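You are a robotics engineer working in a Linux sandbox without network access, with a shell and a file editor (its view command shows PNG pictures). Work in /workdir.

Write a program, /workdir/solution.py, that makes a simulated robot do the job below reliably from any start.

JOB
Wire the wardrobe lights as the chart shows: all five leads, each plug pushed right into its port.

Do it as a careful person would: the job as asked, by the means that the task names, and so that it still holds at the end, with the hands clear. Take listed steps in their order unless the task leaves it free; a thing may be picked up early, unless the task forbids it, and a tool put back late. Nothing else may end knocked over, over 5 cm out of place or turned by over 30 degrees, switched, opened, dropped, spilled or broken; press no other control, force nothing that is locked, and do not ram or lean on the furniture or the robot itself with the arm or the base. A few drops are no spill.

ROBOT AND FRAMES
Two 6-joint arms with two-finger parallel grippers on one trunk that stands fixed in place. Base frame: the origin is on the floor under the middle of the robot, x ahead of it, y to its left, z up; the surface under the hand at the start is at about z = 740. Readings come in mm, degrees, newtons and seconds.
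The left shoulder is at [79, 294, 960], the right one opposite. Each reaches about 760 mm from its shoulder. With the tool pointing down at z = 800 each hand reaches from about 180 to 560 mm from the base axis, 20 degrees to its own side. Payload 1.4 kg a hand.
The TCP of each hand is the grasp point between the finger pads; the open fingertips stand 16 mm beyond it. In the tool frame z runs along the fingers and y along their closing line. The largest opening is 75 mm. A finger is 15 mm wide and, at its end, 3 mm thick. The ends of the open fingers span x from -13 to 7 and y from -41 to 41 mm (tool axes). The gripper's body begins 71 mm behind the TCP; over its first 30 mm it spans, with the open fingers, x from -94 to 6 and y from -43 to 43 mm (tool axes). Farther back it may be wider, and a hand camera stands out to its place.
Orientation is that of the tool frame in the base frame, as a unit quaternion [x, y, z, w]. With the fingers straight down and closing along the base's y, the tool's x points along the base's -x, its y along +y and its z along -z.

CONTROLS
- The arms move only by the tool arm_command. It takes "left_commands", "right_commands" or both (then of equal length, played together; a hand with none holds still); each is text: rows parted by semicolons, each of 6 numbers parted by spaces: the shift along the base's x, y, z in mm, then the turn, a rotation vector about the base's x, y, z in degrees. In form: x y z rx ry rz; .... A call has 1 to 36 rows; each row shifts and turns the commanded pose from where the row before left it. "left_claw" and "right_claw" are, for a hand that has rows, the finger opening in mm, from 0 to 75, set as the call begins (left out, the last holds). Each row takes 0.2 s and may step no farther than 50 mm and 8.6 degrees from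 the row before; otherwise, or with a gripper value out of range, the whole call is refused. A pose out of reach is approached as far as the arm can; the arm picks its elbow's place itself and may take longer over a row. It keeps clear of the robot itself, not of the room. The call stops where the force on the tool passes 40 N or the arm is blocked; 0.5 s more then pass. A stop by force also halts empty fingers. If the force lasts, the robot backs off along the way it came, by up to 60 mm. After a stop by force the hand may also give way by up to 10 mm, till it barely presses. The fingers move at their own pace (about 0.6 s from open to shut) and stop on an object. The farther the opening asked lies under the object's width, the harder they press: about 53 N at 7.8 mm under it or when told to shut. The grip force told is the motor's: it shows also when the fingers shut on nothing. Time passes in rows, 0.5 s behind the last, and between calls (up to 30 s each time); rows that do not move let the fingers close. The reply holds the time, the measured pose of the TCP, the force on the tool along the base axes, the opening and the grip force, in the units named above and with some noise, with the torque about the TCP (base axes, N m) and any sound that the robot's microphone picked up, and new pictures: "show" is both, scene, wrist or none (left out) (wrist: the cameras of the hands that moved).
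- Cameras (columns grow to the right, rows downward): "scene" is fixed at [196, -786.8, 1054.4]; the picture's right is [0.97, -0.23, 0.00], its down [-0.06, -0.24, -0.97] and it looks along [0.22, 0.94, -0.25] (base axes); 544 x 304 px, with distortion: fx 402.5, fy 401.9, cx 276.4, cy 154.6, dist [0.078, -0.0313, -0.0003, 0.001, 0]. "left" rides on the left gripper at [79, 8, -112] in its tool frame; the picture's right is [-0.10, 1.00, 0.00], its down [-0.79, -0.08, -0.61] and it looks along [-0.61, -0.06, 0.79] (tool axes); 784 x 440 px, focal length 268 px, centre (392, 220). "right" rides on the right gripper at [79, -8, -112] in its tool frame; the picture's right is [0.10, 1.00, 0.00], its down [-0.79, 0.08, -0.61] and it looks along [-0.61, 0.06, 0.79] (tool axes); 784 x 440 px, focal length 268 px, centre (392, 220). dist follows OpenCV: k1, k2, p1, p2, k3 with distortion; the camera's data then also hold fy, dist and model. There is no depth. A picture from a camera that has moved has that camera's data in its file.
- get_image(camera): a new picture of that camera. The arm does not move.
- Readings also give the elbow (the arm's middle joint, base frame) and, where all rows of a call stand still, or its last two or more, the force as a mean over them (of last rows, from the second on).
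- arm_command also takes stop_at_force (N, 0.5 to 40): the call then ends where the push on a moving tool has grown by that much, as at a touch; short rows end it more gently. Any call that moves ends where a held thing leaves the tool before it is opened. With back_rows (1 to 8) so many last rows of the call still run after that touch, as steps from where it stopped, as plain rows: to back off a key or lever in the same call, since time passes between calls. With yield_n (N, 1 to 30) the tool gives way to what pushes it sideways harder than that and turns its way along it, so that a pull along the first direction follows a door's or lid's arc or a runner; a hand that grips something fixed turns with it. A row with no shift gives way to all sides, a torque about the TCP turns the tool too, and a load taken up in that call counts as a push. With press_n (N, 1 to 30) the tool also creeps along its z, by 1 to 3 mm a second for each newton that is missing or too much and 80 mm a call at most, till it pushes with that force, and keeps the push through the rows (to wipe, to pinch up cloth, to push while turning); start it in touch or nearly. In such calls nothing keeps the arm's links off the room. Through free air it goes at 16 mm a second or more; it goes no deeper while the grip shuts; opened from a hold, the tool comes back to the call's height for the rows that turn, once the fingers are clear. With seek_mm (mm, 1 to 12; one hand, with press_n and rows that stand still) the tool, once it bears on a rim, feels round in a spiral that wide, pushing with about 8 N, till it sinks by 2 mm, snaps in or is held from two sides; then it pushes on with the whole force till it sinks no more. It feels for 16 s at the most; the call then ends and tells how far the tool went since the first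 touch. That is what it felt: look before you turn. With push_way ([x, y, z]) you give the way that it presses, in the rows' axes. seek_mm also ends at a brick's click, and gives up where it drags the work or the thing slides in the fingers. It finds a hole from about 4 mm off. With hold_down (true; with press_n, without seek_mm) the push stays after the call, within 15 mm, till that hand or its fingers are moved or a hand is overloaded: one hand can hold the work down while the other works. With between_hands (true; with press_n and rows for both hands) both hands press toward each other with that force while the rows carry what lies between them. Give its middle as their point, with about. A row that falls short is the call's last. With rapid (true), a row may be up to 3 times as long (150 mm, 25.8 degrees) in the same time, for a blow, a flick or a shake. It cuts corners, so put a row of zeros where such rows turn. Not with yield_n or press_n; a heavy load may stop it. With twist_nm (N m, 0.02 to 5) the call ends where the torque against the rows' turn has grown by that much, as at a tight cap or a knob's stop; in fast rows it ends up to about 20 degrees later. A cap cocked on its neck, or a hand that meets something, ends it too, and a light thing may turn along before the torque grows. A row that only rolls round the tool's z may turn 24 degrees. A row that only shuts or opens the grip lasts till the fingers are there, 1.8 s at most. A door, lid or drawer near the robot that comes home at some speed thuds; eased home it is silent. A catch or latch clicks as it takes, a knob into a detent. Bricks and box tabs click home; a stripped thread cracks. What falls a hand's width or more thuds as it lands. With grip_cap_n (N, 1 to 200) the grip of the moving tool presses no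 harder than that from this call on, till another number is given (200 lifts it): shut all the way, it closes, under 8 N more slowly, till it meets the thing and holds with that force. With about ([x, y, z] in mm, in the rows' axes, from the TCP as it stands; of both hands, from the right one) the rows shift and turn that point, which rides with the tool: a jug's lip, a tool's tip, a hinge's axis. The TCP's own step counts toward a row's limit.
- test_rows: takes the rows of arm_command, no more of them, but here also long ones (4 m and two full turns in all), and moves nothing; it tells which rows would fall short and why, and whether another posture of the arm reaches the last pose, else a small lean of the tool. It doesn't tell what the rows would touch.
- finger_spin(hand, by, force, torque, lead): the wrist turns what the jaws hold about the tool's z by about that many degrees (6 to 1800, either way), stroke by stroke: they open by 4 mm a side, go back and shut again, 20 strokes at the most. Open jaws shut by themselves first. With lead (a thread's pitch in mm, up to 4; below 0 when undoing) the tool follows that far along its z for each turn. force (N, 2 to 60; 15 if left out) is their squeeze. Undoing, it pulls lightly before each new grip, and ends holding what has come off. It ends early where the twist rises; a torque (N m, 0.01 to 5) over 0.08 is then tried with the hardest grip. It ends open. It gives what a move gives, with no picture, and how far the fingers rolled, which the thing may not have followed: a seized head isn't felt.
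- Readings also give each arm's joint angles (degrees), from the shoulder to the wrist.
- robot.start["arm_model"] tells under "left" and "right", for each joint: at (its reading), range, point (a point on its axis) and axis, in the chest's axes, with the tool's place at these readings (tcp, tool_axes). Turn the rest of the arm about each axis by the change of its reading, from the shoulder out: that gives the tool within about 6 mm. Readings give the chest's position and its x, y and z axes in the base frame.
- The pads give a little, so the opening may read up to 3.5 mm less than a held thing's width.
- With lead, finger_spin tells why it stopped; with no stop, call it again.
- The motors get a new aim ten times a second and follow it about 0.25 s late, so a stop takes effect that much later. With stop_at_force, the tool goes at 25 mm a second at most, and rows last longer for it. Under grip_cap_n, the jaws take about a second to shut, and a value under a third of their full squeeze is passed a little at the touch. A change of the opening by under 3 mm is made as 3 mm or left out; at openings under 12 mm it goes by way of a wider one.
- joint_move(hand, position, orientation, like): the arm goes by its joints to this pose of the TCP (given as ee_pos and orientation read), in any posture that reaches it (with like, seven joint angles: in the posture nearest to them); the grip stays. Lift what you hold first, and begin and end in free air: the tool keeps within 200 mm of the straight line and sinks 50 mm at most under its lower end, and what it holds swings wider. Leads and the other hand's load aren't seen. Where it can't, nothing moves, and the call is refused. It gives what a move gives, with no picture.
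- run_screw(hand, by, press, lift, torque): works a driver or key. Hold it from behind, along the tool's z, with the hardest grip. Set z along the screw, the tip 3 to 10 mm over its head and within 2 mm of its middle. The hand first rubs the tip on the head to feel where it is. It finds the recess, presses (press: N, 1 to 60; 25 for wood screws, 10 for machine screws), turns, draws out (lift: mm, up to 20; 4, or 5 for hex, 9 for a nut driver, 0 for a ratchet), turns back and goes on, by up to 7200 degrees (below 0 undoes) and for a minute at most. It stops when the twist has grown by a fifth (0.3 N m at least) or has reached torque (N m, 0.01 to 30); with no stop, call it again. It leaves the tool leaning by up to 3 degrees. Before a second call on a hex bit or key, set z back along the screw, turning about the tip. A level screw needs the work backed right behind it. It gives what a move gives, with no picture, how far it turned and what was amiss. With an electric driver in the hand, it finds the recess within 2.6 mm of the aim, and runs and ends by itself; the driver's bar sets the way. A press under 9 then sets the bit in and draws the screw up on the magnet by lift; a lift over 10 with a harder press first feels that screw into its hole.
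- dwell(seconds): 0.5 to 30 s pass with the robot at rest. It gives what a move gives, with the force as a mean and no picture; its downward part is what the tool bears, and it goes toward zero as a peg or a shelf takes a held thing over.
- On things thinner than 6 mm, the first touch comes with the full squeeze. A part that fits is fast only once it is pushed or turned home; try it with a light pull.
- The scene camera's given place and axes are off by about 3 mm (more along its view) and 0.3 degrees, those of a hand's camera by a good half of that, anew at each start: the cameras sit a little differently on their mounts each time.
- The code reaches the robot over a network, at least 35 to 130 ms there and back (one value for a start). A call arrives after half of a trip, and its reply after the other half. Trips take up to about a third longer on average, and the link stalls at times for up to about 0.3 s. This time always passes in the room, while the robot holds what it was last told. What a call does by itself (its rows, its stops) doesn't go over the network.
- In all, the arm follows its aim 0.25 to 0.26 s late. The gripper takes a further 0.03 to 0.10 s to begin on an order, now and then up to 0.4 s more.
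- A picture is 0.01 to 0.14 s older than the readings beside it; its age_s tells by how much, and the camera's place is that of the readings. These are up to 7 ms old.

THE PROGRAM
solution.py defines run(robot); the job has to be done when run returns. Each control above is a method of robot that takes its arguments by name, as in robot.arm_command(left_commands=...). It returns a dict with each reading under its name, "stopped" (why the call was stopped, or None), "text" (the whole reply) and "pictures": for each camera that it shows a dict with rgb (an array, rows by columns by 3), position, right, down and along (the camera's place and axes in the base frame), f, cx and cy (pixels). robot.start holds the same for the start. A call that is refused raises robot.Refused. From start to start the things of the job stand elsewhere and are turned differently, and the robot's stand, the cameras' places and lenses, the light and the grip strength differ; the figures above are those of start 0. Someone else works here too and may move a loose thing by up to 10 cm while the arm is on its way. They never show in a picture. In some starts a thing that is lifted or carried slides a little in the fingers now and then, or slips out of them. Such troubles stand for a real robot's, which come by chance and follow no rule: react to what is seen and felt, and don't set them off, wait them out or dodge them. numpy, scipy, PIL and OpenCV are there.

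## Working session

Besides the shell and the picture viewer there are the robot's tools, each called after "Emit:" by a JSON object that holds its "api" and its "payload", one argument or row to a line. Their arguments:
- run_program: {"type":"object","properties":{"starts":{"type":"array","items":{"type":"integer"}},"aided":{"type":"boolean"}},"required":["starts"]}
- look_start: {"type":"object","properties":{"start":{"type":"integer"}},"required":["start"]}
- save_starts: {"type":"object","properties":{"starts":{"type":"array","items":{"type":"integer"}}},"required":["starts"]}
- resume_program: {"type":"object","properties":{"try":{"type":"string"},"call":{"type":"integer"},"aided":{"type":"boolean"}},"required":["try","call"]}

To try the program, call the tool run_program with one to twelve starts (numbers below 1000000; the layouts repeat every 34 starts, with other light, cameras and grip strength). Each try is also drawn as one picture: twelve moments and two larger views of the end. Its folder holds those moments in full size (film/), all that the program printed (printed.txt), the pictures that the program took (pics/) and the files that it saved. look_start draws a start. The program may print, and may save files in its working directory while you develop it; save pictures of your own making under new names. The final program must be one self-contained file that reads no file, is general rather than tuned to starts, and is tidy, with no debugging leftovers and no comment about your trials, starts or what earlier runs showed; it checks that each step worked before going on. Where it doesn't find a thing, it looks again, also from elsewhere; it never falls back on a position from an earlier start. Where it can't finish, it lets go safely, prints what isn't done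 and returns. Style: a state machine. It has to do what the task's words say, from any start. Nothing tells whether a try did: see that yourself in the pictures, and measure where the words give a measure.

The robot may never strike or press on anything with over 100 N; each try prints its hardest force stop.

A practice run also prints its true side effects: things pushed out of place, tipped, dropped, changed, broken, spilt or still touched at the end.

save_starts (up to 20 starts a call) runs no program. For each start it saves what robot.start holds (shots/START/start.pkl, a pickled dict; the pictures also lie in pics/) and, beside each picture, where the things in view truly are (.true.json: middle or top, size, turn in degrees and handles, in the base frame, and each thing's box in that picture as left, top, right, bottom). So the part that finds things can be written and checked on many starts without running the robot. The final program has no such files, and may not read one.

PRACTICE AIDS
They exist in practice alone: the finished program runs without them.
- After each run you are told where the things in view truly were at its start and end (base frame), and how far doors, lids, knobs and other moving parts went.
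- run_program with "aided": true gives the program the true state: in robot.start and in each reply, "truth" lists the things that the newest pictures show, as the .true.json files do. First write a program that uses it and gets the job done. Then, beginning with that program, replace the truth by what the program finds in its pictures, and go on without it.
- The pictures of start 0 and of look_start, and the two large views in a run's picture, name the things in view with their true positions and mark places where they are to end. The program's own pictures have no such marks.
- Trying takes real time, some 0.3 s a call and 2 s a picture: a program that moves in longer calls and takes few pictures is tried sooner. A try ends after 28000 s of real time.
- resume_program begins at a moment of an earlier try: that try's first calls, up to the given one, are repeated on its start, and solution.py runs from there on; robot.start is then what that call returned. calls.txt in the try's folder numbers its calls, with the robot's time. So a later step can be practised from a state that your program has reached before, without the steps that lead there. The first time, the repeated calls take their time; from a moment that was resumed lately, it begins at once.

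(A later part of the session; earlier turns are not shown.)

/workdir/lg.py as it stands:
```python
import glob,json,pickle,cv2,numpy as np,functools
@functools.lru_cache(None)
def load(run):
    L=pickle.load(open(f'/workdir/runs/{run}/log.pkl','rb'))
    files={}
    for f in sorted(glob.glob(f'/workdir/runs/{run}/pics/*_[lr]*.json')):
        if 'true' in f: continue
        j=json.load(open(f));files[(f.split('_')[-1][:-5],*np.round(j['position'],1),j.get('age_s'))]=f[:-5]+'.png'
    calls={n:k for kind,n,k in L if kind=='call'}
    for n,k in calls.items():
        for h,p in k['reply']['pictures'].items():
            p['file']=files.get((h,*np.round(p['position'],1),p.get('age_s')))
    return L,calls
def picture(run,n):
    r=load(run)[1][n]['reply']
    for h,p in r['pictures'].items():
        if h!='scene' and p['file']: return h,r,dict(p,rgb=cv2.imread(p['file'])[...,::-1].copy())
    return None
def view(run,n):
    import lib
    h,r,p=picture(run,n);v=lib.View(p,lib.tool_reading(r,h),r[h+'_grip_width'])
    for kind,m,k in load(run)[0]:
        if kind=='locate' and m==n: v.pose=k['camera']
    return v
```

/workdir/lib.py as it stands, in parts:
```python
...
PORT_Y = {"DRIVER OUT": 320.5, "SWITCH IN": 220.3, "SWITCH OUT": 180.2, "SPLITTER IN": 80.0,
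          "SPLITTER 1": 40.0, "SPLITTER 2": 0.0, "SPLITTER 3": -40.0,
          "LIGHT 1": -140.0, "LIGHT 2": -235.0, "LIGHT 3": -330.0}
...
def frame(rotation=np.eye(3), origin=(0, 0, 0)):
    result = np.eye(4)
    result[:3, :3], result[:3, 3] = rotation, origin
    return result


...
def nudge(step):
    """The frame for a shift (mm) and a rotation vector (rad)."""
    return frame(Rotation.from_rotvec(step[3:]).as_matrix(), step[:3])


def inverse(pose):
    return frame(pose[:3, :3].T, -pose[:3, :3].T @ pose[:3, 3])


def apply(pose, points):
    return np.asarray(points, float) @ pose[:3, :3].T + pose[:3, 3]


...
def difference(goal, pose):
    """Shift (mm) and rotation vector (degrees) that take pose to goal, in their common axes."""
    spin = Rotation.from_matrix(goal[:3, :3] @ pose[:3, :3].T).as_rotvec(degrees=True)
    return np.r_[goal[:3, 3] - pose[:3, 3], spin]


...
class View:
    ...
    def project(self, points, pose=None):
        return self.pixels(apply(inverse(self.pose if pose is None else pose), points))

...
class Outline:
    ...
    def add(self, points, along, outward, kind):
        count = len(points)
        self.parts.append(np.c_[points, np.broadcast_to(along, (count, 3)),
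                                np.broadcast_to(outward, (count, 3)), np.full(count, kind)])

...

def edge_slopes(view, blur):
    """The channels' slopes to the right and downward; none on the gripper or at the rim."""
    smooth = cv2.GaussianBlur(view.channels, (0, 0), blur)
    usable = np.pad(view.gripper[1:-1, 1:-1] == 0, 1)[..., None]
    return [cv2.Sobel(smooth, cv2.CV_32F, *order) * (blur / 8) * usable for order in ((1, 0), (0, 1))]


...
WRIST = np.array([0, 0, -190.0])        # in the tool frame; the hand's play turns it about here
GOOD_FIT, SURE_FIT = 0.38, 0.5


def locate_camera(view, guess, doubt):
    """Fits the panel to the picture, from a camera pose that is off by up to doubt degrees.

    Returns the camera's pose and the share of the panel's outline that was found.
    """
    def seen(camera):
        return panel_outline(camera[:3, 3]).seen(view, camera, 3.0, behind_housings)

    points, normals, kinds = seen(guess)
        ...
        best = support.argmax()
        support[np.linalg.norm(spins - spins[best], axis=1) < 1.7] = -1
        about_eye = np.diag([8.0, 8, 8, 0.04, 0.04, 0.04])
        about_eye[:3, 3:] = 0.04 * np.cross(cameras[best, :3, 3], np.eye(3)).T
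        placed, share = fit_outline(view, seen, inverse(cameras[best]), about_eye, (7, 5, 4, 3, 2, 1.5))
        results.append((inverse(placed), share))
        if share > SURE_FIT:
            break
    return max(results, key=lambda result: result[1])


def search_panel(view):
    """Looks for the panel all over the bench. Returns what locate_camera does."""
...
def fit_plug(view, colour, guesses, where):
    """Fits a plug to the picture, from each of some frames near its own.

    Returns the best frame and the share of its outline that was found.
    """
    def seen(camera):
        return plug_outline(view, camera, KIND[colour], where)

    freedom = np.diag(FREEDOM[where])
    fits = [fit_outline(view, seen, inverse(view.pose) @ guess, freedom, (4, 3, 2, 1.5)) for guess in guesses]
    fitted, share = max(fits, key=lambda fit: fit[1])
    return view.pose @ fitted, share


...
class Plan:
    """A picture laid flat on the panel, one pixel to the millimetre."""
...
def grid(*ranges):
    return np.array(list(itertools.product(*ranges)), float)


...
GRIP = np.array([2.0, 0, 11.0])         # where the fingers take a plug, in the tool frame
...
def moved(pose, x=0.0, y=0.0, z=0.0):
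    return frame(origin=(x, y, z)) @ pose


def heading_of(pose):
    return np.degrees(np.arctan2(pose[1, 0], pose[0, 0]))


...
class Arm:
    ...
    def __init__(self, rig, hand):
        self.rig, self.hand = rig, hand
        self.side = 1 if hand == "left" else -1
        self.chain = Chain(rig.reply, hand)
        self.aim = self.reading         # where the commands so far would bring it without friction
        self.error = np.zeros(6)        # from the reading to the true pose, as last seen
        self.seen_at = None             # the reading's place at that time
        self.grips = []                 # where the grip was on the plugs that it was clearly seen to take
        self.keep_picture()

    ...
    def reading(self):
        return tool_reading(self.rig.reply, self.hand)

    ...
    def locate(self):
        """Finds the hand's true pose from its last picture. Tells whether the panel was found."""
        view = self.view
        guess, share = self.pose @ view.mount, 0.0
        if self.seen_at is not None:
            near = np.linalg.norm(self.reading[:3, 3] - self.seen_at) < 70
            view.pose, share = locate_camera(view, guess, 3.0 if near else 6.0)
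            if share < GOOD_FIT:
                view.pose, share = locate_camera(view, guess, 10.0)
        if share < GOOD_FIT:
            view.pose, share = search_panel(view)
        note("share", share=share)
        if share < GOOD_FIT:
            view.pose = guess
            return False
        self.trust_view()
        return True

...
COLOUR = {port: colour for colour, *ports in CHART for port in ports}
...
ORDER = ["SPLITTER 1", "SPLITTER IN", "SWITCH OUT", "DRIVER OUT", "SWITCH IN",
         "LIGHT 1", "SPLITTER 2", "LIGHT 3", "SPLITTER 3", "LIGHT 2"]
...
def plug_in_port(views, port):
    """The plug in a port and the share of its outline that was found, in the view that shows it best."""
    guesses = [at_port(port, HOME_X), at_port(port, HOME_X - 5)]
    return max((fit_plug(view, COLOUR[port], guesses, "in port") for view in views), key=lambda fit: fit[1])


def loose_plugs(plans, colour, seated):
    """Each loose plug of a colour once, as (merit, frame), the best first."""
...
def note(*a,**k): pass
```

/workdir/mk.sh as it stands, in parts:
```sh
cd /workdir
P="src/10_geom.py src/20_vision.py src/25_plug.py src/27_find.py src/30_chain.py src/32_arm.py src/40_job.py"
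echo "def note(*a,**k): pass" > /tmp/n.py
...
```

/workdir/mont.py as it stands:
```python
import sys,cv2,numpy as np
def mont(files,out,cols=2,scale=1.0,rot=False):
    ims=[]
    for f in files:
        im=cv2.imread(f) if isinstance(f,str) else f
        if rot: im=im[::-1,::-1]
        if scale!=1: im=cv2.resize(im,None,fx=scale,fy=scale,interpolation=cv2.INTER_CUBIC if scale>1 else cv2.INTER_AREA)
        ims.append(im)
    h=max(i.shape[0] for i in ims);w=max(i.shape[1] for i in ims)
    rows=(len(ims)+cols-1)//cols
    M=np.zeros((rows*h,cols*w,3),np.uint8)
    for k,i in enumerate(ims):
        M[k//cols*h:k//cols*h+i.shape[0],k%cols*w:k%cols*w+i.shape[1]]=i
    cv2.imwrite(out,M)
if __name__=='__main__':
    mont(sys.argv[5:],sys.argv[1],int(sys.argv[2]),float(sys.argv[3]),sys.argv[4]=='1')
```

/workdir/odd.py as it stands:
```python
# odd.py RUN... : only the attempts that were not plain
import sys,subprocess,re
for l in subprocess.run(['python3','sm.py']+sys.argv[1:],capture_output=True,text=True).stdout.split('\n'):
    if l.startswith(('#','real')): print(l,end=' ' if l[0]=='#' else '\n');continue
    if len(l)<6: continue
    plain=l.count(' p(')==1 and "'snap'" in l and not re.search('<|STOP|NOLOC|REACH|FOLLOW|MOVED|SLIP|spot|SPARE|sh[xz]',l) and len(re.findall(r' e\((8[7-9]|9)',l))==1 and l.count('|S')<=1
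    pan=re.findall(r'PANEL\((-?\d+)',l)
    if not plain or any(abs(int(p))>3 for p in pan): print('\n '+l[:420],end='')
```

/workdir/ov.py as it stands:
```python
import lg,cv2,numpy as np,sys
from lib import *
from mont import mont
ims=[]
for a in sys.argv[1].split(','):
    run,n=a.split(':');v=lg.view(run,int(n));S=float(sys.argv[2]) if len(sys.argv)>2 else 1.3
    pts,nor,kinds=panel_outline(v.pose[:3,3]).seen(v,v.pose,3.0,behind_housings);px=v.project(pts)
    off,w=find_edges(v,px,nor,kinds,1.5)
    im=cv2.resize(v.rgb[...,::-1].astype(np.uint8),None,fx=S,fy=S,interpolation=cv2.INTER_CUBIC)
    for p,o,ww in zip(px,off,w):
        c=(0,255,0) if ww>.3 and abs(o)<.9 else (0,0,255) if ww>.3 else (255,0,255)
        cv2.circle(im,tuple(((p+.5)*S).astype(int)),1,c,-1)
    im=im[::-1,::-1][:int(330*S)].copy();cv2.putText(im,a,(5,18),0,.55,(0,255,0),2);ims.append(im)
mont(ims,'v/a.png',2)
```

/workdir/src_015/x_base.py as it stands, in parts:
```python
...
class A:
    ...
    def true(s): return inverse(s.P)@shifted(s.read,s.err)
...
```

```bash
cd /workdir && python3 odd.py $(cd runs; ls -d 018_*) | grep -v "^ [0-9]* SWITCH OUT.*shz[^S]*'snap' p([^)]*) R([^|]*|S$" | cut -c1-300; python3 sm.py 018_start7166 | cut -c1-200 | tail -8; python3 rep.py 018_start7166 140 250 | grep "match white" | cut -c1-200 | head -8
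```

```text
##### 018_start1038 
 191 LIGHT 2: r g(-5.6 -0.2 -0.2)0.84 h-13 e(84.4 1.4 1.4) e(94.7 0.3 0.1) 'snap' p(100.2 0.1 -0.1) R(100.2 0.1 0.2)0.92 B(-40 -90)(6 -1 13) |S <FINISH@211>real 2237
##### 018_start2060 
  |S SPARE-1r
 3 SPLITTER 1: l g(-6.4 -1.4 1.6)0.90 h-0 e(83.6 -0.1 -1.8) e(93.5 -0.3 -0.5) 'snap' p(100.4 -0.0 -0.1) R(99.6 0.4 0.1)0.87 B(50 -140)(2 -1 15) |S SPARE-1r
 24 SPLITTER IN: l g(-4.9 -1.5 2.3)0.64 h-0 e(84.3 0.5 1.5) e(94.7 -0.0 -0.7) 'snap' p(100.4 0.1 -0.7) R(98.9 -0.0 0.0)0.77 B(40 -100)(3 -1 16) |S SPARE-1r
 45 SWITCH OUT: l g(-6.3 -1.5 1.9)0.68 h42 shz-0.0 e(84.7 1.2 -0.3) e(93.5 0.1 -0.0) 'snap' p(100.3 0.4 0.7) R(99.5 -0.1 -0.0)0.82 B(-40 0)(6 -1 16) |S SPARE-2r
 187 LIGHT 2: r g(-6.3 0.7 0.2)0.90 h-14 e(83.8 -0.3 0.4) e(93.9 0.9 0.8) 'snap' p(100.8 0.2 0.3) R(100.3 -0.1 -0.0)0.90 B(-20 -70)(5 1 16) |S <FINISH@207>real 2203
##### 018_start3081 
  |S SPARE-1r
 3 SPLITTER 1: l g(-4.0 0.2 1.6)0.84 h0 e(84.5 0.8 0.1) e(93.8 0.8 0.7) 'snap' p(99.2 0.8 0.5) R(99.5 0.2 0.3)0.88 B(-20 -120)(3 -0 15) |S SPARE-1r
 24 SPLITTER IN: l g(-4.0 0.4 1.7)0.50 h0 e(83.3 1.0 -0.0) e(93.4 0.2 -0.2) 'snap' p(98.9 0.7 0.2) R(99.0 -0.1 0.0)0.70 B(-40 -70)(3 -0 14) |S SPARE-1r
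 45 SWITCH OUT: l g(-5.2 0.5 1.7)0.43 h43 shz0.0 e(82.9 1.0 -0.8) e(94.6 0.5 0.6) 'snap' p(99.8 0.7 0.3) R(99.0 -0.0 -0.0)0.69 B(-30 30)(3 -0 14) |S SPARE-1r
 188 LIGHT 2: r g(-3.8 -1.9 -1.5)0.90 h-14 e(84.7 0.7 0.1) e(93.4 0.4 -0.1) 'snap' p(99.0 0.1 0.1) R(99.4 -0.2 0.2)0.94 B(-40 -90)(4 2 16) |S <FINISH@208>real 2249
##### 018_start4102 
 3 SPLITTER 1: l g(-5.3 -2.7 -0.2)0.88 h-0 e(82.4 0.7 0.2) e(94.3 0.2 -0.9) 'snap' p(99.9 0.3 -0.3) R(99.5 0.4 0.1)0.94 B(-40 -110)(3 -1 17) |S SPARE-1r
 24 SPLITTER IN: l g(-4.9 -2.7 0.3)0.57 h-0 e(83.9 0.2 -2.2) e(94.2 0.3 -0.0) 'snap' p(99.9 0.3 0.1) R(99.5 -0.0 -0.0)0.76 B(-50 -70)(3 -1 15) |S SPARE-1r
 109 LIGHT 1: r g(-4.4 -1.6 1.1)0.83 h19 SLIP@115(-0.1 -0.1 3.0)0.74 e(83.2 -0.7 0.3) e(93.1 -0.2 0.1) 'snap' p(99.8 -0.3 0.3) R(99.8 -0.4 0.1)0.87 B(-30 10)(2 1 16) |S
 130 SPLITTER 2: r g(-3.3 -1.7 1.0)0.85 h0 e(83.2 -2.0 -0.2) e(91.9 0.3 0.3) 'snap' p(96.6 0.2 0.4) R(97.7 0.1 0.3)0.89 B(-60 160)(5 -1 17) |S SPARE1b
 151 LIGHT 3: r g(-2.5 -1.3 2.4)0.71 h0 SLIP@156(0.0 -0.0 3.4)0.74 e(85.4 1.8 0.5) e(93.3 -0.3 0.3) STOP@163push[row 9 (left hand): the arm was blo] p(97.1 -0.3 -0.2) p(97.3 -0.5 0.0) p(97.3 -0.6 0.0) R(97.4 0.1 0.4)0.92 B(-90 -190)(3 2 16) REACH@174withdraw |S SPARE1b{'LIGHT 3'}
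 178 LIGHT 3: r g(-7.2 -1.6 -2.5)0.80 h-1 'snap' p(99.8 -0.0 0.0) R(100.0 -0.2 0.3)0.90 B(-90 -190)(3 3 12) |S SPARE1b
 216 LIGHT 2: r g(-4.3 -1.7 0.9)0.80 h-14 SLIP@221(-0.3 -0.0 3.5)0.78 e(84.3 0.6 -0.1) e(92.5 0.4 0.2) 'snap' p(99.0 0.7 0.1) R(99.1 0.1 0.3)0.86 B(-40 -90)(4 -1 14) |S <FINISH@236>real 2512
##### 018_start5124 
  |S SPARE-1r
 3 SPLITTER 1: r g(-5.5 -0.7 1.0)0.82 h0 e(82.8 -2.9 -1.9) e(93.6 0.3 -0.7) 'snap' p(99.4 0.5 -0.3) R(99.4 0.2 0.2)0.87 B(40 220)(2 1 17) |S SPARE-1r
 24 SPLITTER IN: r g(-6.3 -0.6 -0.7)0.38 h0 <SET_DOWN@38> <LET_GO@40> |S SPARE-1r
 46 SPLITTER IN: r g(-6.6 -0.4 -0.2)0.47 h-7 e(83.7 -1.9 -1.2) e(92.9 -0.1 0.3) 'snap' p(99.2 0.3 0.2) R(99.3 -0.0 -0.0)0.75 B(50 260)(2 1 18) |S SPARE-1r
 67 SWITCH OUT: l g(-5.0 -1.2 -0.7)0.52 h39 shz-0.7 e(85.6 -1.8 0.4) e(95.0 0.2 -0.6) 'snap' p(101.4 0.1 -0.2) R(99.5 0.0 -0.0)0.79 B(60 -20)(7 0 14) |S SPARE-1r
 127 LIGHT 1: r g(-7.6 -0.8 -0.4)0.77 h21 e(81.8 -2.3 0.2) e(91.7 -1.2 2.2) shx0.0 e(84.0 -0.9 0.5) e(94.3 0.3 0.5) 'snap' p(101.0 -0.0 0.2) R(100.2 0.1 -0.0)0.86 B(-40 60)(4 -0 17) |S
 171 LIGHT 3: r g(-5.3 -0.8 -0.1)0.84 h0 e(82.2 0.0 0.2) e(93.4 -0.4 -0.4) 'snap' p(100.1 -0.3 0.3) R(100.2 -0.1 0.2)0.91 B(-10 -110)(3 2 12) |S SPARE1b
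 211 LIGHT 2: r g(-4.2 -0.3 -1.1)0.78 h-13 e(81.6 -0.4 -0.2) e(89.2 -1.2 -1.6) shx0.4 e(83.4 -1.0 0.2) e(92.6 0.1 1.0) 'snap' p(99.1 0.2 0.7) R(99.8 -0.1 0.2)0.89 B(0 -60)(1 2 17) |S <FINISH@233>real 2457
##### 018_start6145 
  |S SPARE-1r
 25 SPLITTER IN: l g(-3.8 1.1 -0.0)0.68 h0 e(84.8 1.3 -0.1) e(94.2 0.2 0.2) 'snap' p(99.2 0.2 -0.0) R(98.8 -0.1 -0.0)0.63 B(-20 -100)(6 -0 15) |S SPARE-1r
 46 SWITCH OUT: l g(-5.4 1.9 -1.9)0.67 h43 shz-1.4 e(83.3 -0.0 0.5) e(92.9 0.5 0.1) 'snap' p(98.7 0.2 -0.2) R(98.4 -0.1 0.0)0.81 B(-10 20)(4 0 14) |S SPARE-2r
 190 LIGHT 2: r g(-4.1 -0.1 -0.6)0.74 h-14 e(83.8 0.4 -0.1) e(93.6 0.9 1.0) 'snap' p(98.9 0.6 0.6) R(100.0 0.0 0.2)0.89 B(-20 -80)(4 2 15) |S <FINISH@210>real 2146
##### 018_start7166 
  |S SPARE-1r
 3 SPLITTER 1: l g(-5.4 -0.1 -1.8)0.86 h0 e(82.3 3.3 -0.7) e(85.3 1.2 -0.6) e(93.8 0.2 0.1) 'snap' p(99.6 0.5 -0.1) R(99.5 0.4 0.1)0.92 B(60 -140)(2 -0 16) |S SPARE-1r
 25 SPLITTER IN: l g(-3.5 0.8 -1.0)0.26 h0 e(82.1 1.3 -0.0) e(88.0 0.2 -1.3) SLIP@37(-1.2 -0.0 -3.8)0.30 shx1.6 e(88.3 0.5 -3.0) SLIP@38(-0.7 -0.1 -5.2)0.18 p(90.0 0.6 1.4) p(90.0 0.6 1.0) p(89.9 0.8 1.1) R(92.6 -0.4 0.0)0.72 B(50 -100)(3 -1 16) |S SPARE-1r{'SPLITTER IN'}
 51 SPLITTER IN: l g(-6.7 -0.5 -1.7)0.39 h-4 'snap' p(97.8 0.6 -0.2) R(97.6 -0.0 -0.0)0.78 B(50 -100)(3 0 16) |S SPARE-1r
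 69 SWITCH OUT: l g(-5.4 0.4 -2.7)0.47 h38 shz-0.7 e(82.6 2.5 -0.8) e(91.8 -0.3 0.7) 'snap' p(97.6 -0.0 0.6) R(99.2 -0.0 -0.0)0.64 B(60 -20)(4 -0 16) |S SPARE-1r
 150 SPLITTER 2: NOLOC@152(0.26) |S REACH@153survey
 156 SPLITTER 2: NOLOC@158(0.26) |S REACH@159survey
 182 SPLITTER 2: NOLOC@184(0.23) |S REACH@185survey
 188 SPLITTER 2: NOLOC@190(0.21) |S REACH@191survey
 214 LIGHT 2: r g(-8.2 0.6 0.2)0.61 h0 NOLOC@220(0.31) e(83.9 2.1 1.4) e(92.5 0.7 -0.5) 'snap' p(99.0 0.0 -0.2) R(99.8 -0.1 0.1)0.92 B(-30 -80)(5 -0 14) |S
 234 SPLITTER 2: NOLOC@236(0.24) |S REACH@237survey
 240 SPLITTER 2: NOLOC@242(0.25) |S REACH@243survey SPARE-1w <FINISH@246>real 2499
##### 018_start8187 
 3 SPLITTER 1: l g(-4.6 -2.7 -1.0)0.87 h0 e(83.0 1.4 -2.4) e(92.2 0.8 0.6) 'snap' p(99.6 0.8 0.9) R(99.9 0.5 0.1)0.91 B(-10 -190)(5 0 16) |S SPARE-1r
 169 SPLITTER 3: r g(-4.3 -2.6 0.8)0.83 h-2 e(83.1 -1.6 -0.4) e(90.1 -3.2 -2.2) shx0.0 e(84.9 -3.1 0.9) e(93.4 0.0 -0.2) 'snap' p(99.5 0.2 0.2) R(99.6 -0.3 0.3)0.91 B(20 150)(5 -2 16) |S
 192 LIGHT 2: r g(-4.0 -2.5 1.0)0.79 h-13 e(83.4 2.3 0.5) e(93.3 0.3 0.8) 'snap' p(98.8 0.2 0.7) R(99.9 -0.2 0.2)0.89 B(-20 -50)(5 -2 17) |S <FINISH@212>real 2413
162 LIGHT 3: r g(-5.8 0.7 0.5)0.86 h-0 e(83.1 2.3 0.2) e(93.2 -0.1 0.7) 'snap' p(99.9 -0.6 0.2) R(100.5 -0.0 0.1)0.88 B(0 -110)(5 -1 15) |S
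182 SPLITTER 2: NOLOC@184(0.23) |S REACH@185survey
188 SPLITTER 2: NOLOC@190(0.21) |S REACH@191survey
194 SPLITTER 3: r g(-5.0 0.7 0.1)0.89 h-3 e(84.2 0.2 0.7) e(93.0 0.3 -0.2) 'snap' p(100.0 -0.1 -0.3) R(99.3 -0.4 0.3)0.91 B(20 150)(6 -2 16) |S
214 LIGHT 2: r g(-8.2 0.6 0.2)0.61 h0 NOLOC@220(0.31) e(83.9 2.1 1.4) e(92.5 0.7 -0.5) 'snap' p(99.0 0.0 -0.2) R(99.8 -0.1 0.1)0.92 B(-30 -80)(5 -0 14) |S
234 SPLITTER 2: NOLOC@236(0.24) |S REACH@237survey
240 SPLITTER 2: NOLOC@242(0.25) |S REACH@243survey SPARE-1w <FINISH@246>
real 2499
     match white [(91, 32, -172, 0), (91, 32, -343, -1), (90, 32, -218, 0), (88, 32, -48, -1), (36, 48, -135, -6)] [3 0 2 1] ['SPLITTER 2', 'LIGHT 2', 'SPLITTER 3', 'LIGHT 3']
     match white [(92, 32, -172, 1), (91, 32, -218, 0), (90, 32, -343, 0), (90, 32, -48, -1), (34, 45, -135, -5)] [3 0 1 2] ['SPLITTER 2', 'LIGHT 2', 'SPLITTER 3', 'LIGHT 3']
     match white [(92, 32, -172, 0), (91, 32, -343, 0), (90, 32, -48, 0), (89, 32, -218, 0)] [2 0 3 1] ['SPLITTER 2', 'LIGHT 2', 'SPLITTER 3', 'LIGHT 3']
     match white [(90, 32, -217, -3), (89, 32, -48, 0), (87, 32, -172, 0), (33, 47, -154, 172)] [1 2 0] ['SPLITTER 2', 'LIGHT 2', 'SPLITTER 3']
     match white [(93, 32, -172, 0), (91, 32, -217, -3), (87, 32, -48, 0)] [2 0 1] ['SPLITTER 2', 'LIGHT 2', 'SPLITTER 3']
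     match white [(92, 32, -172, 1), (91, 32, -217, -2), (90, 32, -47, -1), (33, 24, -352, 167)] [2 0 1] ['SPLITTER 2', 'LIGHT 2', 'SPLITTER 3']
     match white [(92, 32, -172, 1), (77, 31, -51, -2)] [1 0] ['SPLITTER 2', 'LIGHT 2']
     match white [(66, 32, -48, 0)] [0] ['SPLITTER 2']
```

```bash
cd /workdir && python3 rep.py 018_start7166 150 154 | cut -c1-260; python3 - <<'E'
import lg,glob,numpy as np
from lib import *
for d in sorted(glob.glob('runs/01[78]_*')):
    L,calls=lg.load(d[5:])
    t=[k['reply']['truth'] for kind,n,k in L if kind=='call' and k['reply'].get('truth')][-1]
    print(d[5:],[ (n,[(int(m*100),*np.r_[p[:2,3],heading_of(p)].round().astype(int).tolist()) for m,p in k['found']]) for kind,n,k in L if kind=='match' and k['colour']=='red'][2:4])
print(t[:3])
E
python3 ov.py 018_start7166:152,018_start7166:220 1.1
```

```text
 150 l t451.7 rows4 F [ 1.  -0.7  0. ] Fo [ 0.  -0.3 -1. ] w 0.0 
     G [-79.  202.8 189.5] lag [-3.   2.   1.2  0.2 -0.   0.4]
     share {'share': np.float32(0.68)}
     loc l 0.68 G [-85.3 189.6 189.6] jump [ -6.3 -13.2   0.1] [-2.3  0.  -0.9] cpu 0.1
     share {'share': np.float32(0.68)}
     loc r 0.68 G [ -82.7 -118.9  184.1] jump [-2.6 -6.1 -0.9] [-0.6  0.2 -0.2] cpu 0.1
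     stock {'colour': 'white', 'spare': np.int64(0), 'seated': {'SPLITTER 1', 'SWITCH IN', 'DRIVER OUT', 'LIGHT 1', 'SWITCH OUT', 'SPLITTER IN'}, 'begun': set()}
     match white [(91, 32, -172, 0), (91, 32, -343, -1), (90, 32, -218, 0), (88, 32, -48, -1), (36, 48, -135, -6)] [3 0 2 1] ['SPLITTER 2', 'LIGHT 2', 'SPLITTER 3', 'LIGHT 3']
     stock {'colour': 'black', 'spare': np.int64(0), 'seated': {'SPLITTER 1', 'SWITCH IN', 'DRIVER OUT', 'LIGHT 1', 'SWITCH OUT', 'SPLITTER IN'}, 'begun': set()}
     stock {'colour': 'red', 'spare': np.int64(0), 'seated': {'SPLITTER 1', 'SWITCH IN', 'DRIVER OUT', 'LIGHT 1', 'SWITCH OUT', 'SPLITTER IN'}, 'begun': set()}
== choose LIGHT 1
== approach SPLITTER 2
 151 r t456.3 rows6 F [1.7 0.4 1.3] Fo [ 0.9 -0.8  0.4] w 0.0 
     G [ -80.4 -278.7  190. ] lag [-1.5  0.6  0.7  0.3  0.3  0.2]
 152 l t458.7 rows9 F [-1.8  2.3  0.2] Fo [1.1 0.7 1. ] w 24.1 
     G [ 26.8 -45.8  58.8] lag [-0.7 -2.2 -3.3  0.5 -0.1  0.2]
     share {'share': np.float32(0.26)}
     loc l 0.26 G [ 26.8 -45.8  58.8] jump [0. 0. 0.] [0. 0. 0.] cpu 3.2
== withdraw SPLITTER 2
== survey SPLITTER 2
 153 r t463.4 rows6 F [-1.6 -1.1 -1.3] Fo [-2.3  2.7 -0.5] w 0.0 ['right hand out of reach, approached as far as the arm can: row 4 (row 4: the arm would meet the other arm; short by 21.0 mm and 0.0 degrees)']
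 154 r t464.4 rows2 F [-1.1 -1.3 -1. ] Fo [-1.3  2.2  0.2] w 0.0 
     G [ -83.7 -129.5  188.8] lag [ 0.  -0.2  0.  -0.  -0.   0.1]
017_start17 [(45, [(84, 31, 366, 2), (79, 31, 285, -1)]), (65, [(76, 31, 365, 2), (76, 31, 286, -1)])]
017_start29 [(45, [(86, 31, 365, 1), (67, 31, 286, -1)]), (66, [(81, 31, 365, 1), (81, 31, 286, 0), (31, -50, 354, -170)])]
018_start1038 [(46, [(85, 31, 366, 1), (82, 31, 286, 0)]), (66, [(84, 31, 366, 1), (77, 31, 286, -1)])]
018_start2060 [(45, [(81, 31, 286, 0), (55, 31, 365, -1)]), (65, [(59, 31, 365, 1), (55, 31, 285, 0)])]
018_start3081 [(45, [(74, 31, 365, 1), (48, 30, 286, -1)]), (65, [(74, 30, 286, 0), (59, 31, 365, 1)])]
018_start4102 [(45, [(79, 31, 286, 0), (57, 31, 365, 0)]), (68, [(80, 31, 365, 1), (62, 31, 286, -1)])]
018_start5124 [(46, [(65, 31, 286, -1), (52, 31, 365, 1)]), (67, [(83, 31, 286, 0), (48, 31, 365, 0)])]
018_start6145 [(46, [(68, 31, 285, -1), (59, 31, 364, 0)]), (66, [(53, 31, 285, -1), (48, 30, 365, 1)])]
018_start7166 [(51, [(69, 31, 364, 1), (52, 31, 285, 0)]), (69, [(71, 31, 364, 1), (49, 31, 285, 0)])]
018_start8187 [(46, [(72, 31, 286, 0), (70, 31, 366, 1)]), (66, [(72, 31, 286, -1), (66, 31, 365, 0)])]
[{'name': 'red light lead', 'centre': [350.0, 278.0, 764.0], 'corners': [[406.0, 327.0, 772.0], [323.0, 311.0, 761.0], [331.0, 239.0, 760.0], [405.0, 227.0, 772.0]], 'top_z': 772.0}, {'name': 'red barrel plug', 'centre': [426.0, 327.0, 773.0], 'size': [11.0, 11.0, 45.0], 'yaw': -90.0, 'tilt': 91, 'foot_top_z': [767.0, 779.0]}, {'name': 'red barrel plug', 'centre': [426.0, 227.0, 773.0], 'size': [11.0, 11.0, 45.0], 'yaw': -91.0, 'tilt': 91, 'foot_top_z': [766.0, 779.0]}]
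```

View /workdir/v/a.png

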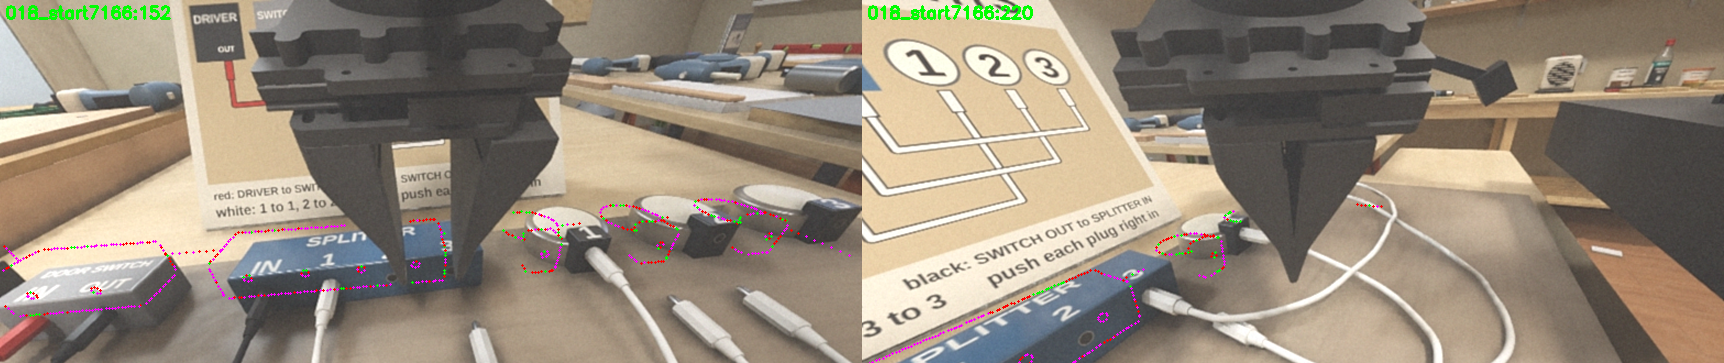

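```bash
cd /workdir && cat > t28.py <<'E'
import lg,glob,numpy as np,time,pickle
from lib import *
np.set_printoptions(suppress=True,precision=1,linewidth=200)
F=[];J=[]
for d in sorted(glob.glob('runs/01[4578]_*')):
    run=d[5:];L,calls=lg.load(run);st=None
    for kind,n,k in L:
        if kind=='state': st=k['name']
        if kind=='locate':
            if not k['ok']: F.append((run,n,st,k['share']))
            elif st!='find_panel':
                w=apply(k['pose'],WRIST)-apply(k['before'],WRIST);r=difference(k['pose'],k['before'])[3:]
                J.append((np.linalg.norm(w),np.linalg.norm(r),float(k['share']),run,n,st,w,r))
print(F)
a=np.array([j[:3] for j in J]);print(len(a),np.percentile(a,[50,90,99,99.9,100],0))
for j in sorted(J,key=lambda j:-j[0])[:14]: print(j[3:6],round(j[2],2),j[6],j[7])
print('low shares',[(j[3][4:],j[4],j[5],round(j[2],2)) for j in sorted(J,key=lambda j:j[2])[:14]])
for run,n,st,s in F[:8]:
    v=lg.view(run,n);g=v.pose;res=[]
    for t in grid((-15,0,15),(-30,-15,0,15,30),(-15,0,15)):
        res.append(locate_camera(v,moved(g,*t),6.0))
        if res[-1][1]>.55: break
    p,sh=max(res,key=lambda r:r[1]);T=p@inverse(v.mount);G=g@inverse(v.mount)
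    print(run,n,st,round(float(sh),2),len(res),'wrist',apply(T,WRIST)-apply(G,WRIST),'grip',apply(T,GRIP)-apply(G,GRIP),difference(T,G)[3:])
E
python3 t28.py
```

```text
[('018_start7166', 152, 'approach', np.float32(0.25672004)), ('018_start7166', 158, 'approach', np.float32(0.26179373)), ('018_start7166', 184, 'approach', np.float32(0.22893183)), ('018_start7166', 190, 'approach', np.float32(0.21461993)), ('018_start7166', 220, 'brace', np.float32(0.30875006)), ('018_start7166', 236, 'approach', np.float32(0.24351639)), ('018_start7166', 242, 'approach', np.float32(0.25444335))]
2972 [[ 2.   0.5  0.6]
 [ 7.8  1.4  0.7]
 [16.9  2.9  0.8]
 [25.   4.4  0.8]
 [33.7  6.5  0.8]]
('018_start5124', 3, 'survey') 0.67 [-31.8 -10.7  -3.2] [-5.2 -3.9  0.9]
('018_start7166', 168, 'brace') 0.67 [30.4  8.2 -0.8] [ 4.5  1.5 -0.5]
('018_start7166', 182, 'survey') 0.67 [-24.3  -8.4   5.6] [-4.1 -0.6  0.2]
('018_start5124', 26, 'approach') 0.57 [23.3 -9.  -0.8] [-1.5 -0.1 -0.7]
('018_start5124', 177, 'brace') 0.56 [-23.1  -2.3   4.5] [-1.5  2.2 -1.2]
('014_start4', 198, 'brace') 0.51 [-22.8   4.5   0.8] [0.1 4.3 1.2]
('018_start5124', 172, 'approach') 0.65 [-21.5  -0.7  -0.8] [ 1.6  0.7 -0.4]
('015_start12', 96, 'brace') 0.47 [19.3 -7.  -6.1] [-1.4  0.2  0.3]
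('018_start7166', 25, 'survey') 0.73 [-14.5 -14.9   4.6] [-1.1 -0.5  0.6]
('015_start12', 110, 'survey') 0.63 [-17.3   6.4   8.7] [ 1.3 -0.1 -0.3]
('018_start5124', 217, 'brace') 0.5 [-19.7  -2.6   4.3] [-1.3  1.5 -0.7]
('018_start7166', 69, 'survey') 0.7 [-10.2 -16.7   3.7] [-0.4 -0.3  0.8]
('015_start12', 272, 'brace') 0.54 [19.  -5.6 -0.6] [-1.   1.8  0.8]
('015_start12', 292, 'brace') 0.58 [-19.5  -0.2  -1. ] [-1.6  0.5 -0.3]
low shares [('start19', 146, 'enter', 0.4), ('start10', 174, 'brace', 0.4), ('start19', 147, 'enter', 0.41), ('start11', 26, 'approach', 0.41), ('start19', 149, 'push', 0.41), ('start4', 183, 'enter', 0.41), ('start10', 55, 'enter', 0.42), ('start4', 182, 'enter', 0.42), ('start5124', 197, 'brace', 0.42), ('start3081', 112, 'brace', 0.42), ('start1', 227, 'push', 0.43), ('start2060', 133, 'brace', 0.43), ('start8187', 39, 'push', 0.43), ('start19', 152, 'release', 0.43)]
018_start7166 152 approach 0.59 22 wrist [20.3 15.  -7.3] grip [20.1 22.1 -7.4] [ 2.3  0.1 -0.4]
018_start7166 158 approach 0.59 19 wrist [20.7 13.2 -5.4] grip [19.3 21.  -5.8] [ 2.5  0.4 -0.5]
018_start7166 184 approach 0.56 22 wrist [17.3 15.  -8.1] grip [18.7 21.7 -7.5] [ 2.1 -0.4 -0.3]
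018_start7166 190 approach 0.58 19 wrist [20.1 13.3 -5.9] grip [19.1 21.2 -6.2] [ 2.5  0.3 -0.4]
018_start7166 220 brace 0.62 20 wrist [29.1  8.3 -1.2] grip [22.2 19.3 -7.8] [ 3.8  1.9 -0.8]
018_start7166 236 approach 0.57 22 wrist [21.5 13.8 -5.3] grip [19.6 21.7 -5.9] [ 2.5  0.6 -0.5]
018_start7166 242 approach 0.55 22 wrist [21.3 12.7 -3.8] grip [19.1 20.5 -4.4] [ 2.5  0.7 -0.5]
```

```bash
cd /workdir && cat > t29.py <<'E'
import lg,glob,numpy as np,time,pickle,collections
from lib import *
np.set_printoptions(suppress=True,precision=2,linewidth=200)
rng=np.random.default_rng(0);S=[]
for d in sorted(glob.glob('runs/01[4578]_*')):
    run=d[5:];L,calls=lg.load(run);st=None
    for kind,n,k in L:
        if kind=='state': st=k['name']
        if kind=='locate' and k['ok'] and st not in('find_panel','survey'): S.append((run,n,st,float(k['share'])))
pick=[S[i] for i in rng.choice(len(S),150,replace=False)];R=[];t=time.time()
for run,n,st,s in pick:
    v=lg.view(run,n);true=v.pose
    for i in range(6):
        p,sh=locate_camera(v,moved(true,*(rng.normal(size=3)*(22,22,9))),6.0)
        e=np.linalg.norm(apply(p@inverse(v.mount),GRIP)-apply(true@inverse(v.mount),GRIP));R.append((s,sh,e,st,run,n))
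print('time per try',(time.time()-t)/len(R))
W=[r for r in R if r[2]>4];print(len(R),len(W),'wrong shares',np.percentile([r[1] for r in W],[50,90,99,100]),'ratio',np.percentile([r[1]/r[0] for r in W],[50,90,99,100]))
for r in sorted(W,key=lambda r:-r[1])[:14]: print(np.array(r[:3]),r[3:])
E
python3 t29.py
```

```text
time per try 0.1851294239362081
900 471 wrong shares [0.3  0.42 0.53 0.59] ratio [0.51 0.71 0.86 0.92]
[0.69 0.59 6.06] ('grasp', '017_start17', 153)
[0.69 0.57 5.94] ('grasp', '017_start17', 153)
[0.67 0.56 9.59] ('grasp', '015_start1', 94)
[0.65 0.55 4.24] ('grasp', '014_start10', 172)
[0.67 0.54 4.45] ('carry', '018_start2060', 111)
[0.66 0.52 5.53] ('approach', '014_start23', 217)
[0.6  0.52 5.79] ('brace', '015_start13', 164)
[0.63 0.52 6.85] ('brace', '015_start16', 169)
[ 0.67  0.5  18.08] ('grasp', '015_start1', 94)
[0.58 0.5  4.6 ] ('grasp', '015_start1', 206)
[0.59 0.5  7.17] ('grasp', '015_start13', 223)
[0.67 0.49 4.75] ('carry', '018_start2060', 111)
[0.64 0.49 4.09] ('brace', '014_start29', 37)
[0.62 0.49 5.79] ('approach', '018_start1038', 87)
```

```bash
cd /workdir && python3 - <<'E'
s=open('src/20_vision.py').read()
def rep(a,b,cnt=1):
    global s
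    assert s.count(a)==cnt,(a,s.count(a))
    s=s.replace(a,b)
rep('GOOD_FIT, SURE_FIT = 0.38, 0.5','GOOD_FIT, SURE_FIT = 0.36, 0.5          # shares of the panel\'s outline that lie on edges')
s=s.replace('max(results, key=lambda result: result[1])','best_of(results)')
rep('''def locate_camera(view, guess, doubt):''','''def locate_camera(view, guess, doubt):''')
rep('''def edge_slopes(view, blur):''','''def best_of(fits):
    return max(fits, key=lambda fit: fit[1])


def edge_slopes(view, blur):''')
s+='''

def locate_widely(view, guess):
    """As locate_camera, from a pose that may be some centimetres off; else it searches the bench."""
    def polished(fits):
        for pose, _ in sorted(fits, key=lambda fit: -fit[1])[:2]:
            fits.append(locate_camera(view, locate_camera(view, pose, 1.2)[0], 0.6))
        return best_of(fits)

    best = guess, 0.0
    for reach, count, height in (0, 1, 0), (18, 6, 0), (36, 12, 0), (15, 4, 16), (15, 4, -16):
        ways = np.arange(count) * 2 * np.pi / count
        shifts = np.c_[reach * np.cos(ways), reach * np.sin(ways), np.full(count, height)]
        fits = [locate_camera(view, frame(origin=shift) @ guess, 6.0) for shift in shifts]
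        best = best_of([best, polished(fits)])
        if reach and best[1] > SURE_FIT:
            return best
    return best_of([best, search_panel(view)])
'''
open('src/20_vision.py','w').write(s)
s=open('src/25_plug.py').read()
rep('max(fits, key=lambda fit: fit[1])','best_of(fits)')
open('src/25_plug.py','w').write(s)
s=open('src/40_job.py').read()
rep('max((fit_plug(view, COLOUR[port], guesses, "in port") for view in views), key=lambda fit: fit[1])','best_of(fit_plug(view, COLOUR[port], guesses, "in port") for view in views)')
open('src/40_job.py','w').write(s)
s=open('src/32_arm.py').read()
a=s.index('        guess, share = self.pose @ view.mount, 0.0');b=s.index('        note("share"')
s=s[:a]+'''        guess = self.pose @ view.mount
        if self.seen_at is None:
            view.pose, share = search_panel(view)
        else:
            near = np.linalg.norm(self.reading[:3, 3] - self.seen_at) < 70
            view.pose, share = locate_camera(view, guess, 3.0) if near else (guess, 0.0)
            if share < max(GOOD_FIT, 0.8 * self.share):
                view.pose, share = best_of([(view.pose, share), locate_widely(view, guess)])
        self.share = share
'''+s[b:]
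rep('''        self.seen_at = None             # the reading's place at that time
''','''        self.seen_at = None             # the reading's place at that time
        self.share = 0.0                # how well the panel fitted its last picture
''')
open('src/32_arm.py','w').write(s)
E
sh mk.sh "LIMIT=11;MAXCALLS=500"
cat > t30.py <<'E'
import lg,glob,numpy as np,time,pickle,collections
from lib import *
np.set_printoptions(suppress=True,precision=2,linewidth=200)
rng=np.random.default_rng(1);S=[]
for d in sorted(glob.glob('runs/01[4578]_*')):
    run=d[5:];L,calls=lg.load(run);st=None
    for kind,n,k in L:
        if kind=='state': st=k['name']
        if kind=='locate' and st in('approach','brace','carry'): S.append((run,n,st,float(k['share']),k['ok']))
pick=[S[i] for i in rng.choice(len(S),130,replace=False)];R=[];t=time.time()
for run,n,st,s,ok in pick:
    if not ok: continue
    v=lg.view(run,n);true=v.pose;T=true@inverse(v.mount)
    g=T@frame(origin=WRIST)@nudge(np.r_[0,0,0,np.radians(rng.normal(size=3)*2)])@frame(origin=-WRIST)
    g=moved(g,*(rng.normal(size=3)*(16,14,7)))@v.mount
    p,sh=locate_widely(v,g)
    e=np.linalg.norm(apply(p@inverse(v.mount),GRIP)-apply(T,GRIP));R.append((s,sh,e,np.linalg.norm(g[:3,3]-true[:3,3]),st,run,n))
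print('time',(time.time()-t)/len(R),'errors',np.percentile([r[2] for r in R],[50,90,95,99,100]))
for r in sorted(R,key=lambda r:-r[2])[:10]: print(np.array(r[:4]),r[4:])
for run,n,st,s,ok in S:
    if not ok: v=lg.view(run,n);t=time.time();print(run,n,locate_widely(v,v.pose)[1],round(time.time()-t,1))
E
python3 t30.py
```

```text
time 1.853857080753033 errors [ 0.22  0.96  2.41  4.56 21.63]
[ 0.51  0.52 21.63 24.82] ('brace', '014_start23', 222)
[ 0.69  0.71  4.86 18.33] ('brace', '018_start7166', 115)
[ 0.52  0.63  3.83 18.23] ('brace', '014_start29', 110)
[ 0.59  0.62  3.2  16.99] ('brace', '014_start11', 74)
[ 0.57  0.58  2.99 15.67] ('brace', '014_start29', 130)
[ 0.63  0.65  2.86 30.51] ('brace', '014_start14', 206)
[ 0.57  0.63  2.58 32.25] ('brace', '014_start29', 77)
[ 0.61  0.63  2.19 18.21] ('brace', '014_start23', 53)
[ 0.6   0.61  1.77 16.5 ] ('brace', '017_start29', 220)
[ 0.53  0.55  1.14 25.92] ('brace', '015_start13', 143)
018_start7166 152 0.5840617 2.3
018_start7166 158 0.5956573 2.2
018_start7166 184 0.5530487 2.1
018_start7166 190 0.5807284 2.1
018_start7166 220 0.661996 1.7
018_start7166 236 0.5641239 2.3
018_start7166 242 0.55757374 2.2
```

```bash
cd /workdir && python3 sm.py 018_start4102 | grep -E "SPLITTER [23]" | cut -c1-220; cat > t31.py <<'E'
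# true depth of the plugs at the end, from a line through all ten
import lg,glob,numpy as np,sys
from lib import *
np.set_printoptions(suppress=True,precision=1,linewidth=200)
A=[]
for d in sorted(sum([glob.glob(f'runs/{a}_*') for a in sys.argv[1:]],[])):
    L,calls=lg.load(d[5:]);R={};P={};port=None;snap=False
    for kind,n,k in L:
        if kind=='state': port=k['port']
        if kind=='watch': last=k['tip'][0]
        if kind=='released': R[port]=k['tip'][0];P[port]=last
    T=[k['reply']['truth'] for kind,n,k in L if kind=='call' and sum('plug' in t['name'] for t in k['reply'].get('truth',[]))==10][-1]
    p=np.array(sorted([t['centre'] for t in T if 'plug' in t['name']],key=lambda c:-c[1]))
    if p[:,2].min()<770: continue
    c=np.polyfit(p[:,1],p[:,0],1);e=p[:,0]-np.polyval(c,p[:,1]);e-=np.median(e)
    for q,x in zip(PORT_Y,e): A.append((x,R[q],P[q],d[5:],q))
for a in sorted(A)[:10]: print(np.array(a[:3]),a[3:])
print(np.std([a[0] for a in A]))
E
python3 t31.py 014 015 017 018; python3 - <<'E'
import lg,numpy as np
L,calls=lg.load('018_start4102')
for n in list(range(140,152))+list(range(196,237,3)):
    T=calls[n]['reply'].get('truth',[])
    print(n,calls[n]['reply'].get('heard',''),[t['centre'][0] for t in T if 'plug' in t['name'] and t['centre'][2]>769 and -90<t['centre'][1]<50],[t['centre'][0] for t in T if 'panel' in t['name']],end=' | ')
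E
```

```text
130 SPLITTER 2: r g(-3.3 -1.7 1.0)0.85 h0 e(83.2 -2.0 -0.2) e(91.9 0.3 0.3) 'snap' p(96.6 0.2 0.4) R(97.7 0.1 0.3)0.89 B(-60 160)(5 -1 17) |S SPARE1b
196 SPLITTER 3: r g(-5.7 -1.6 1.4)0.72 h-3 e(84.4 -2.7 -0.0) e(94.5 -0.3 -0.4) 'snap' p(100.2 0.3 -0.4) R(98.7 -0.2 0.3)0.91 B(-70 120)(5 -1 15) |S
[-4.7 93.1 94.2] ('015_start17', 'SWITCH OUT')
[ -1.5 100.   99.7] ('015_start16', 'LIGHT 1')
[-1.4 98.3 98.6] ('017_start29', 'SPLITTER 3')
[ -1.3  98.7 100.2] ('018_start4102', 'SPLITTER 3')
[-1.2 98.8 97.7] ('015_start1', 'SPLITTER 1')
[-1.1 97.7 96.6] ('018_start4102', 'SPLITTER 2')
[ -0.9 100.   99.1] ('018_start2060', 'LIGHT 1')
[-0.9 99.6 99. ] ('018_start1038', 'SPLITTER 2')
[ -0.8 100.   98.6] ('015_start17', 'LIGHT 2')
[ -0.8 100.   99.9] ('014_start29', 'SPLITTER IN')
0.49027402137387144
140  [512.0, 512.0, 481.0] [437.0] | 141  [512.0, 512.0, 497.0] [437.0] | 142  [512.0, 512.0, 506.0] [437.0] | 143 snap [512.0, 512.0, 511.0] [437.0] | 144  [512.0, 512.0, 511.0] [437.0] | 145  [512.0, 512.0, 511.0] [437.0] | 146  [512.0, 512.0, 511.0] [437.0] | 147  [512.0, 512.0, 511.0] [437.0] | 148  [512.0, 512.0, 511.0] [437.0] | 149  [512.0, 512.0, 511.0] [437.0] | 150  [512.0, 512.0, 511.0] [437.0] | 151  [512.0, 512.0, 511.0] [437.0] | 196  [512.0, 512.0, 511.0] [437.0] | 199  [512.0, 512.0, 511.0] [437.0] | 202  [512.0, 512.0, 511.0, 479.0] [437.0] | 205  [512.0, 512.0, 511.0, 480.0] [437.0] | 208 snap [512.0, 512.0, 511.0, 511.0] [437.0] | 211  [512.0, 512.0, 511.0, 511.0] [437.0] | 214  [512.0, 512.0, 511.0, 511.0] [437.0] | 217  [512.0, 512.0, 511.0, 511.0] [437.0] | 220  [512.0, 512.0, 511.0, 511.0] [437.0] | 223  [512.0, 512.0, 511.0, 511.0] [437.0] | 226  [512.0, 512.0, 511.0, 511.0] [437.0] | 229  [512.0, 512.0, 511.0, 511.0] [437.0] | 232  [512.0, 512.0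, 511.0, 511.0] [437.0] | 235  [512.0, 512.0, 511.0, 511.0] [437.0] | 
```

```bash
cd /workdir && cat > t32.py <<'E'
import lg,glob,numpy as np,sys,cv2
from lib import *
from mont import mont
ims=[];out=[]
def views(run,L,n):
    vs=[]
    for m in (n-1,n):
        v=lg.view(run,m);h=lg.picture(run,m)[0];v.pose=[q['camera'] for kk,nn,q in L if kk=='locate' and nn==n and q['hand']==h][0];vs.append(v)
    return vs
def crop(v,p,txt):
    c=v.project(p[:3,3][None])[0].astype(int);big=cv2.copyMakeBorder(v.rgb,60,60,60,60,0)
    im=big[c[1]+20:c[1]+100,c[0]+10:c[0]+110][::-1,::-1,::-1].astype(np.uint8)
    im=cv2.resize(im,None,fx=3,fy=3,interpolation=cv2.INTER_CUBIC);cv2.putText(im,txt,(5,18),0,.5,(0,255,0),2);ims.append(im)
for d in sorted(glob.glob('runs/01[78]_*')):
    run=d[5:];L,calls=lg.load(run);done=set()
    for kind,n,k in L:
        if kind=='stock' and (k['spare']>0 or k['spare']<-1):
            vs=views(run,L,n);f=loose_plugs([Plan(v) for v in vs],k['colour'],k['seated'])
            out.append((run,n,k['colour'],[(round(float(m),2),*p[:2,3].round().astype(int).tolist()) for m,p in f[:2]],[round(float(plug_in_port(vs,p)[1]),2) for p in ORDER if COLOUR[p]==k['colour']]))
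            if k['colour'] not in done:
                done.add(k['colour']);m,p=f[0 if k['spare']>0 else 1];crop(vs[int(np.argmin([np.linalg.norm(v.pose[:2,3]-p[:2,3]) for v in vs]))],p,f'{run} {n} {m:.2f}')
for o in out: print(o)
mont(ims,'v/a.png',4)
E
python3 t32.py
```

```text
('017_start17', 169, 'black', [(0.62, 34, -159), (0.39, -42, 1)], [0.91, 0.51])
('017_start29', 156, 'black', [(0.62, 35, -160), (0.46, 31, -334)], [0.91, 0.57])
('017_start29', 194, 'black', [(0.61, 34, -158), (0.45, -21, 161)], [0.91, 0.56])
('018_start2060', 65, 'red', [(0.6, 31, 365), (0.55, 31, 285)], [0.0, 0.0])
('018_start4102', 151, 'black', [(0.64, 36, -160), (0.47, -41, 2)], [0.85, 0.45])
('018_start4102', 178, 'black', [(0.67, 36, -159), (0.48, -41, 3)], [0.86, 0.46])
('018_start4102', 196, 'black', [(0.68, 36, -159), (0.46, -42, 3)], [0.87, 0.39])
('018_start5124', 191, 'black', [(0.61, 32, -158), (0.5, -21, 162)], [0.88, 0.78])
('018_start6145', 66, 'red', [(0.54, 31, 285), (0.49, 30, 365)], [0.0, 0.0])
```

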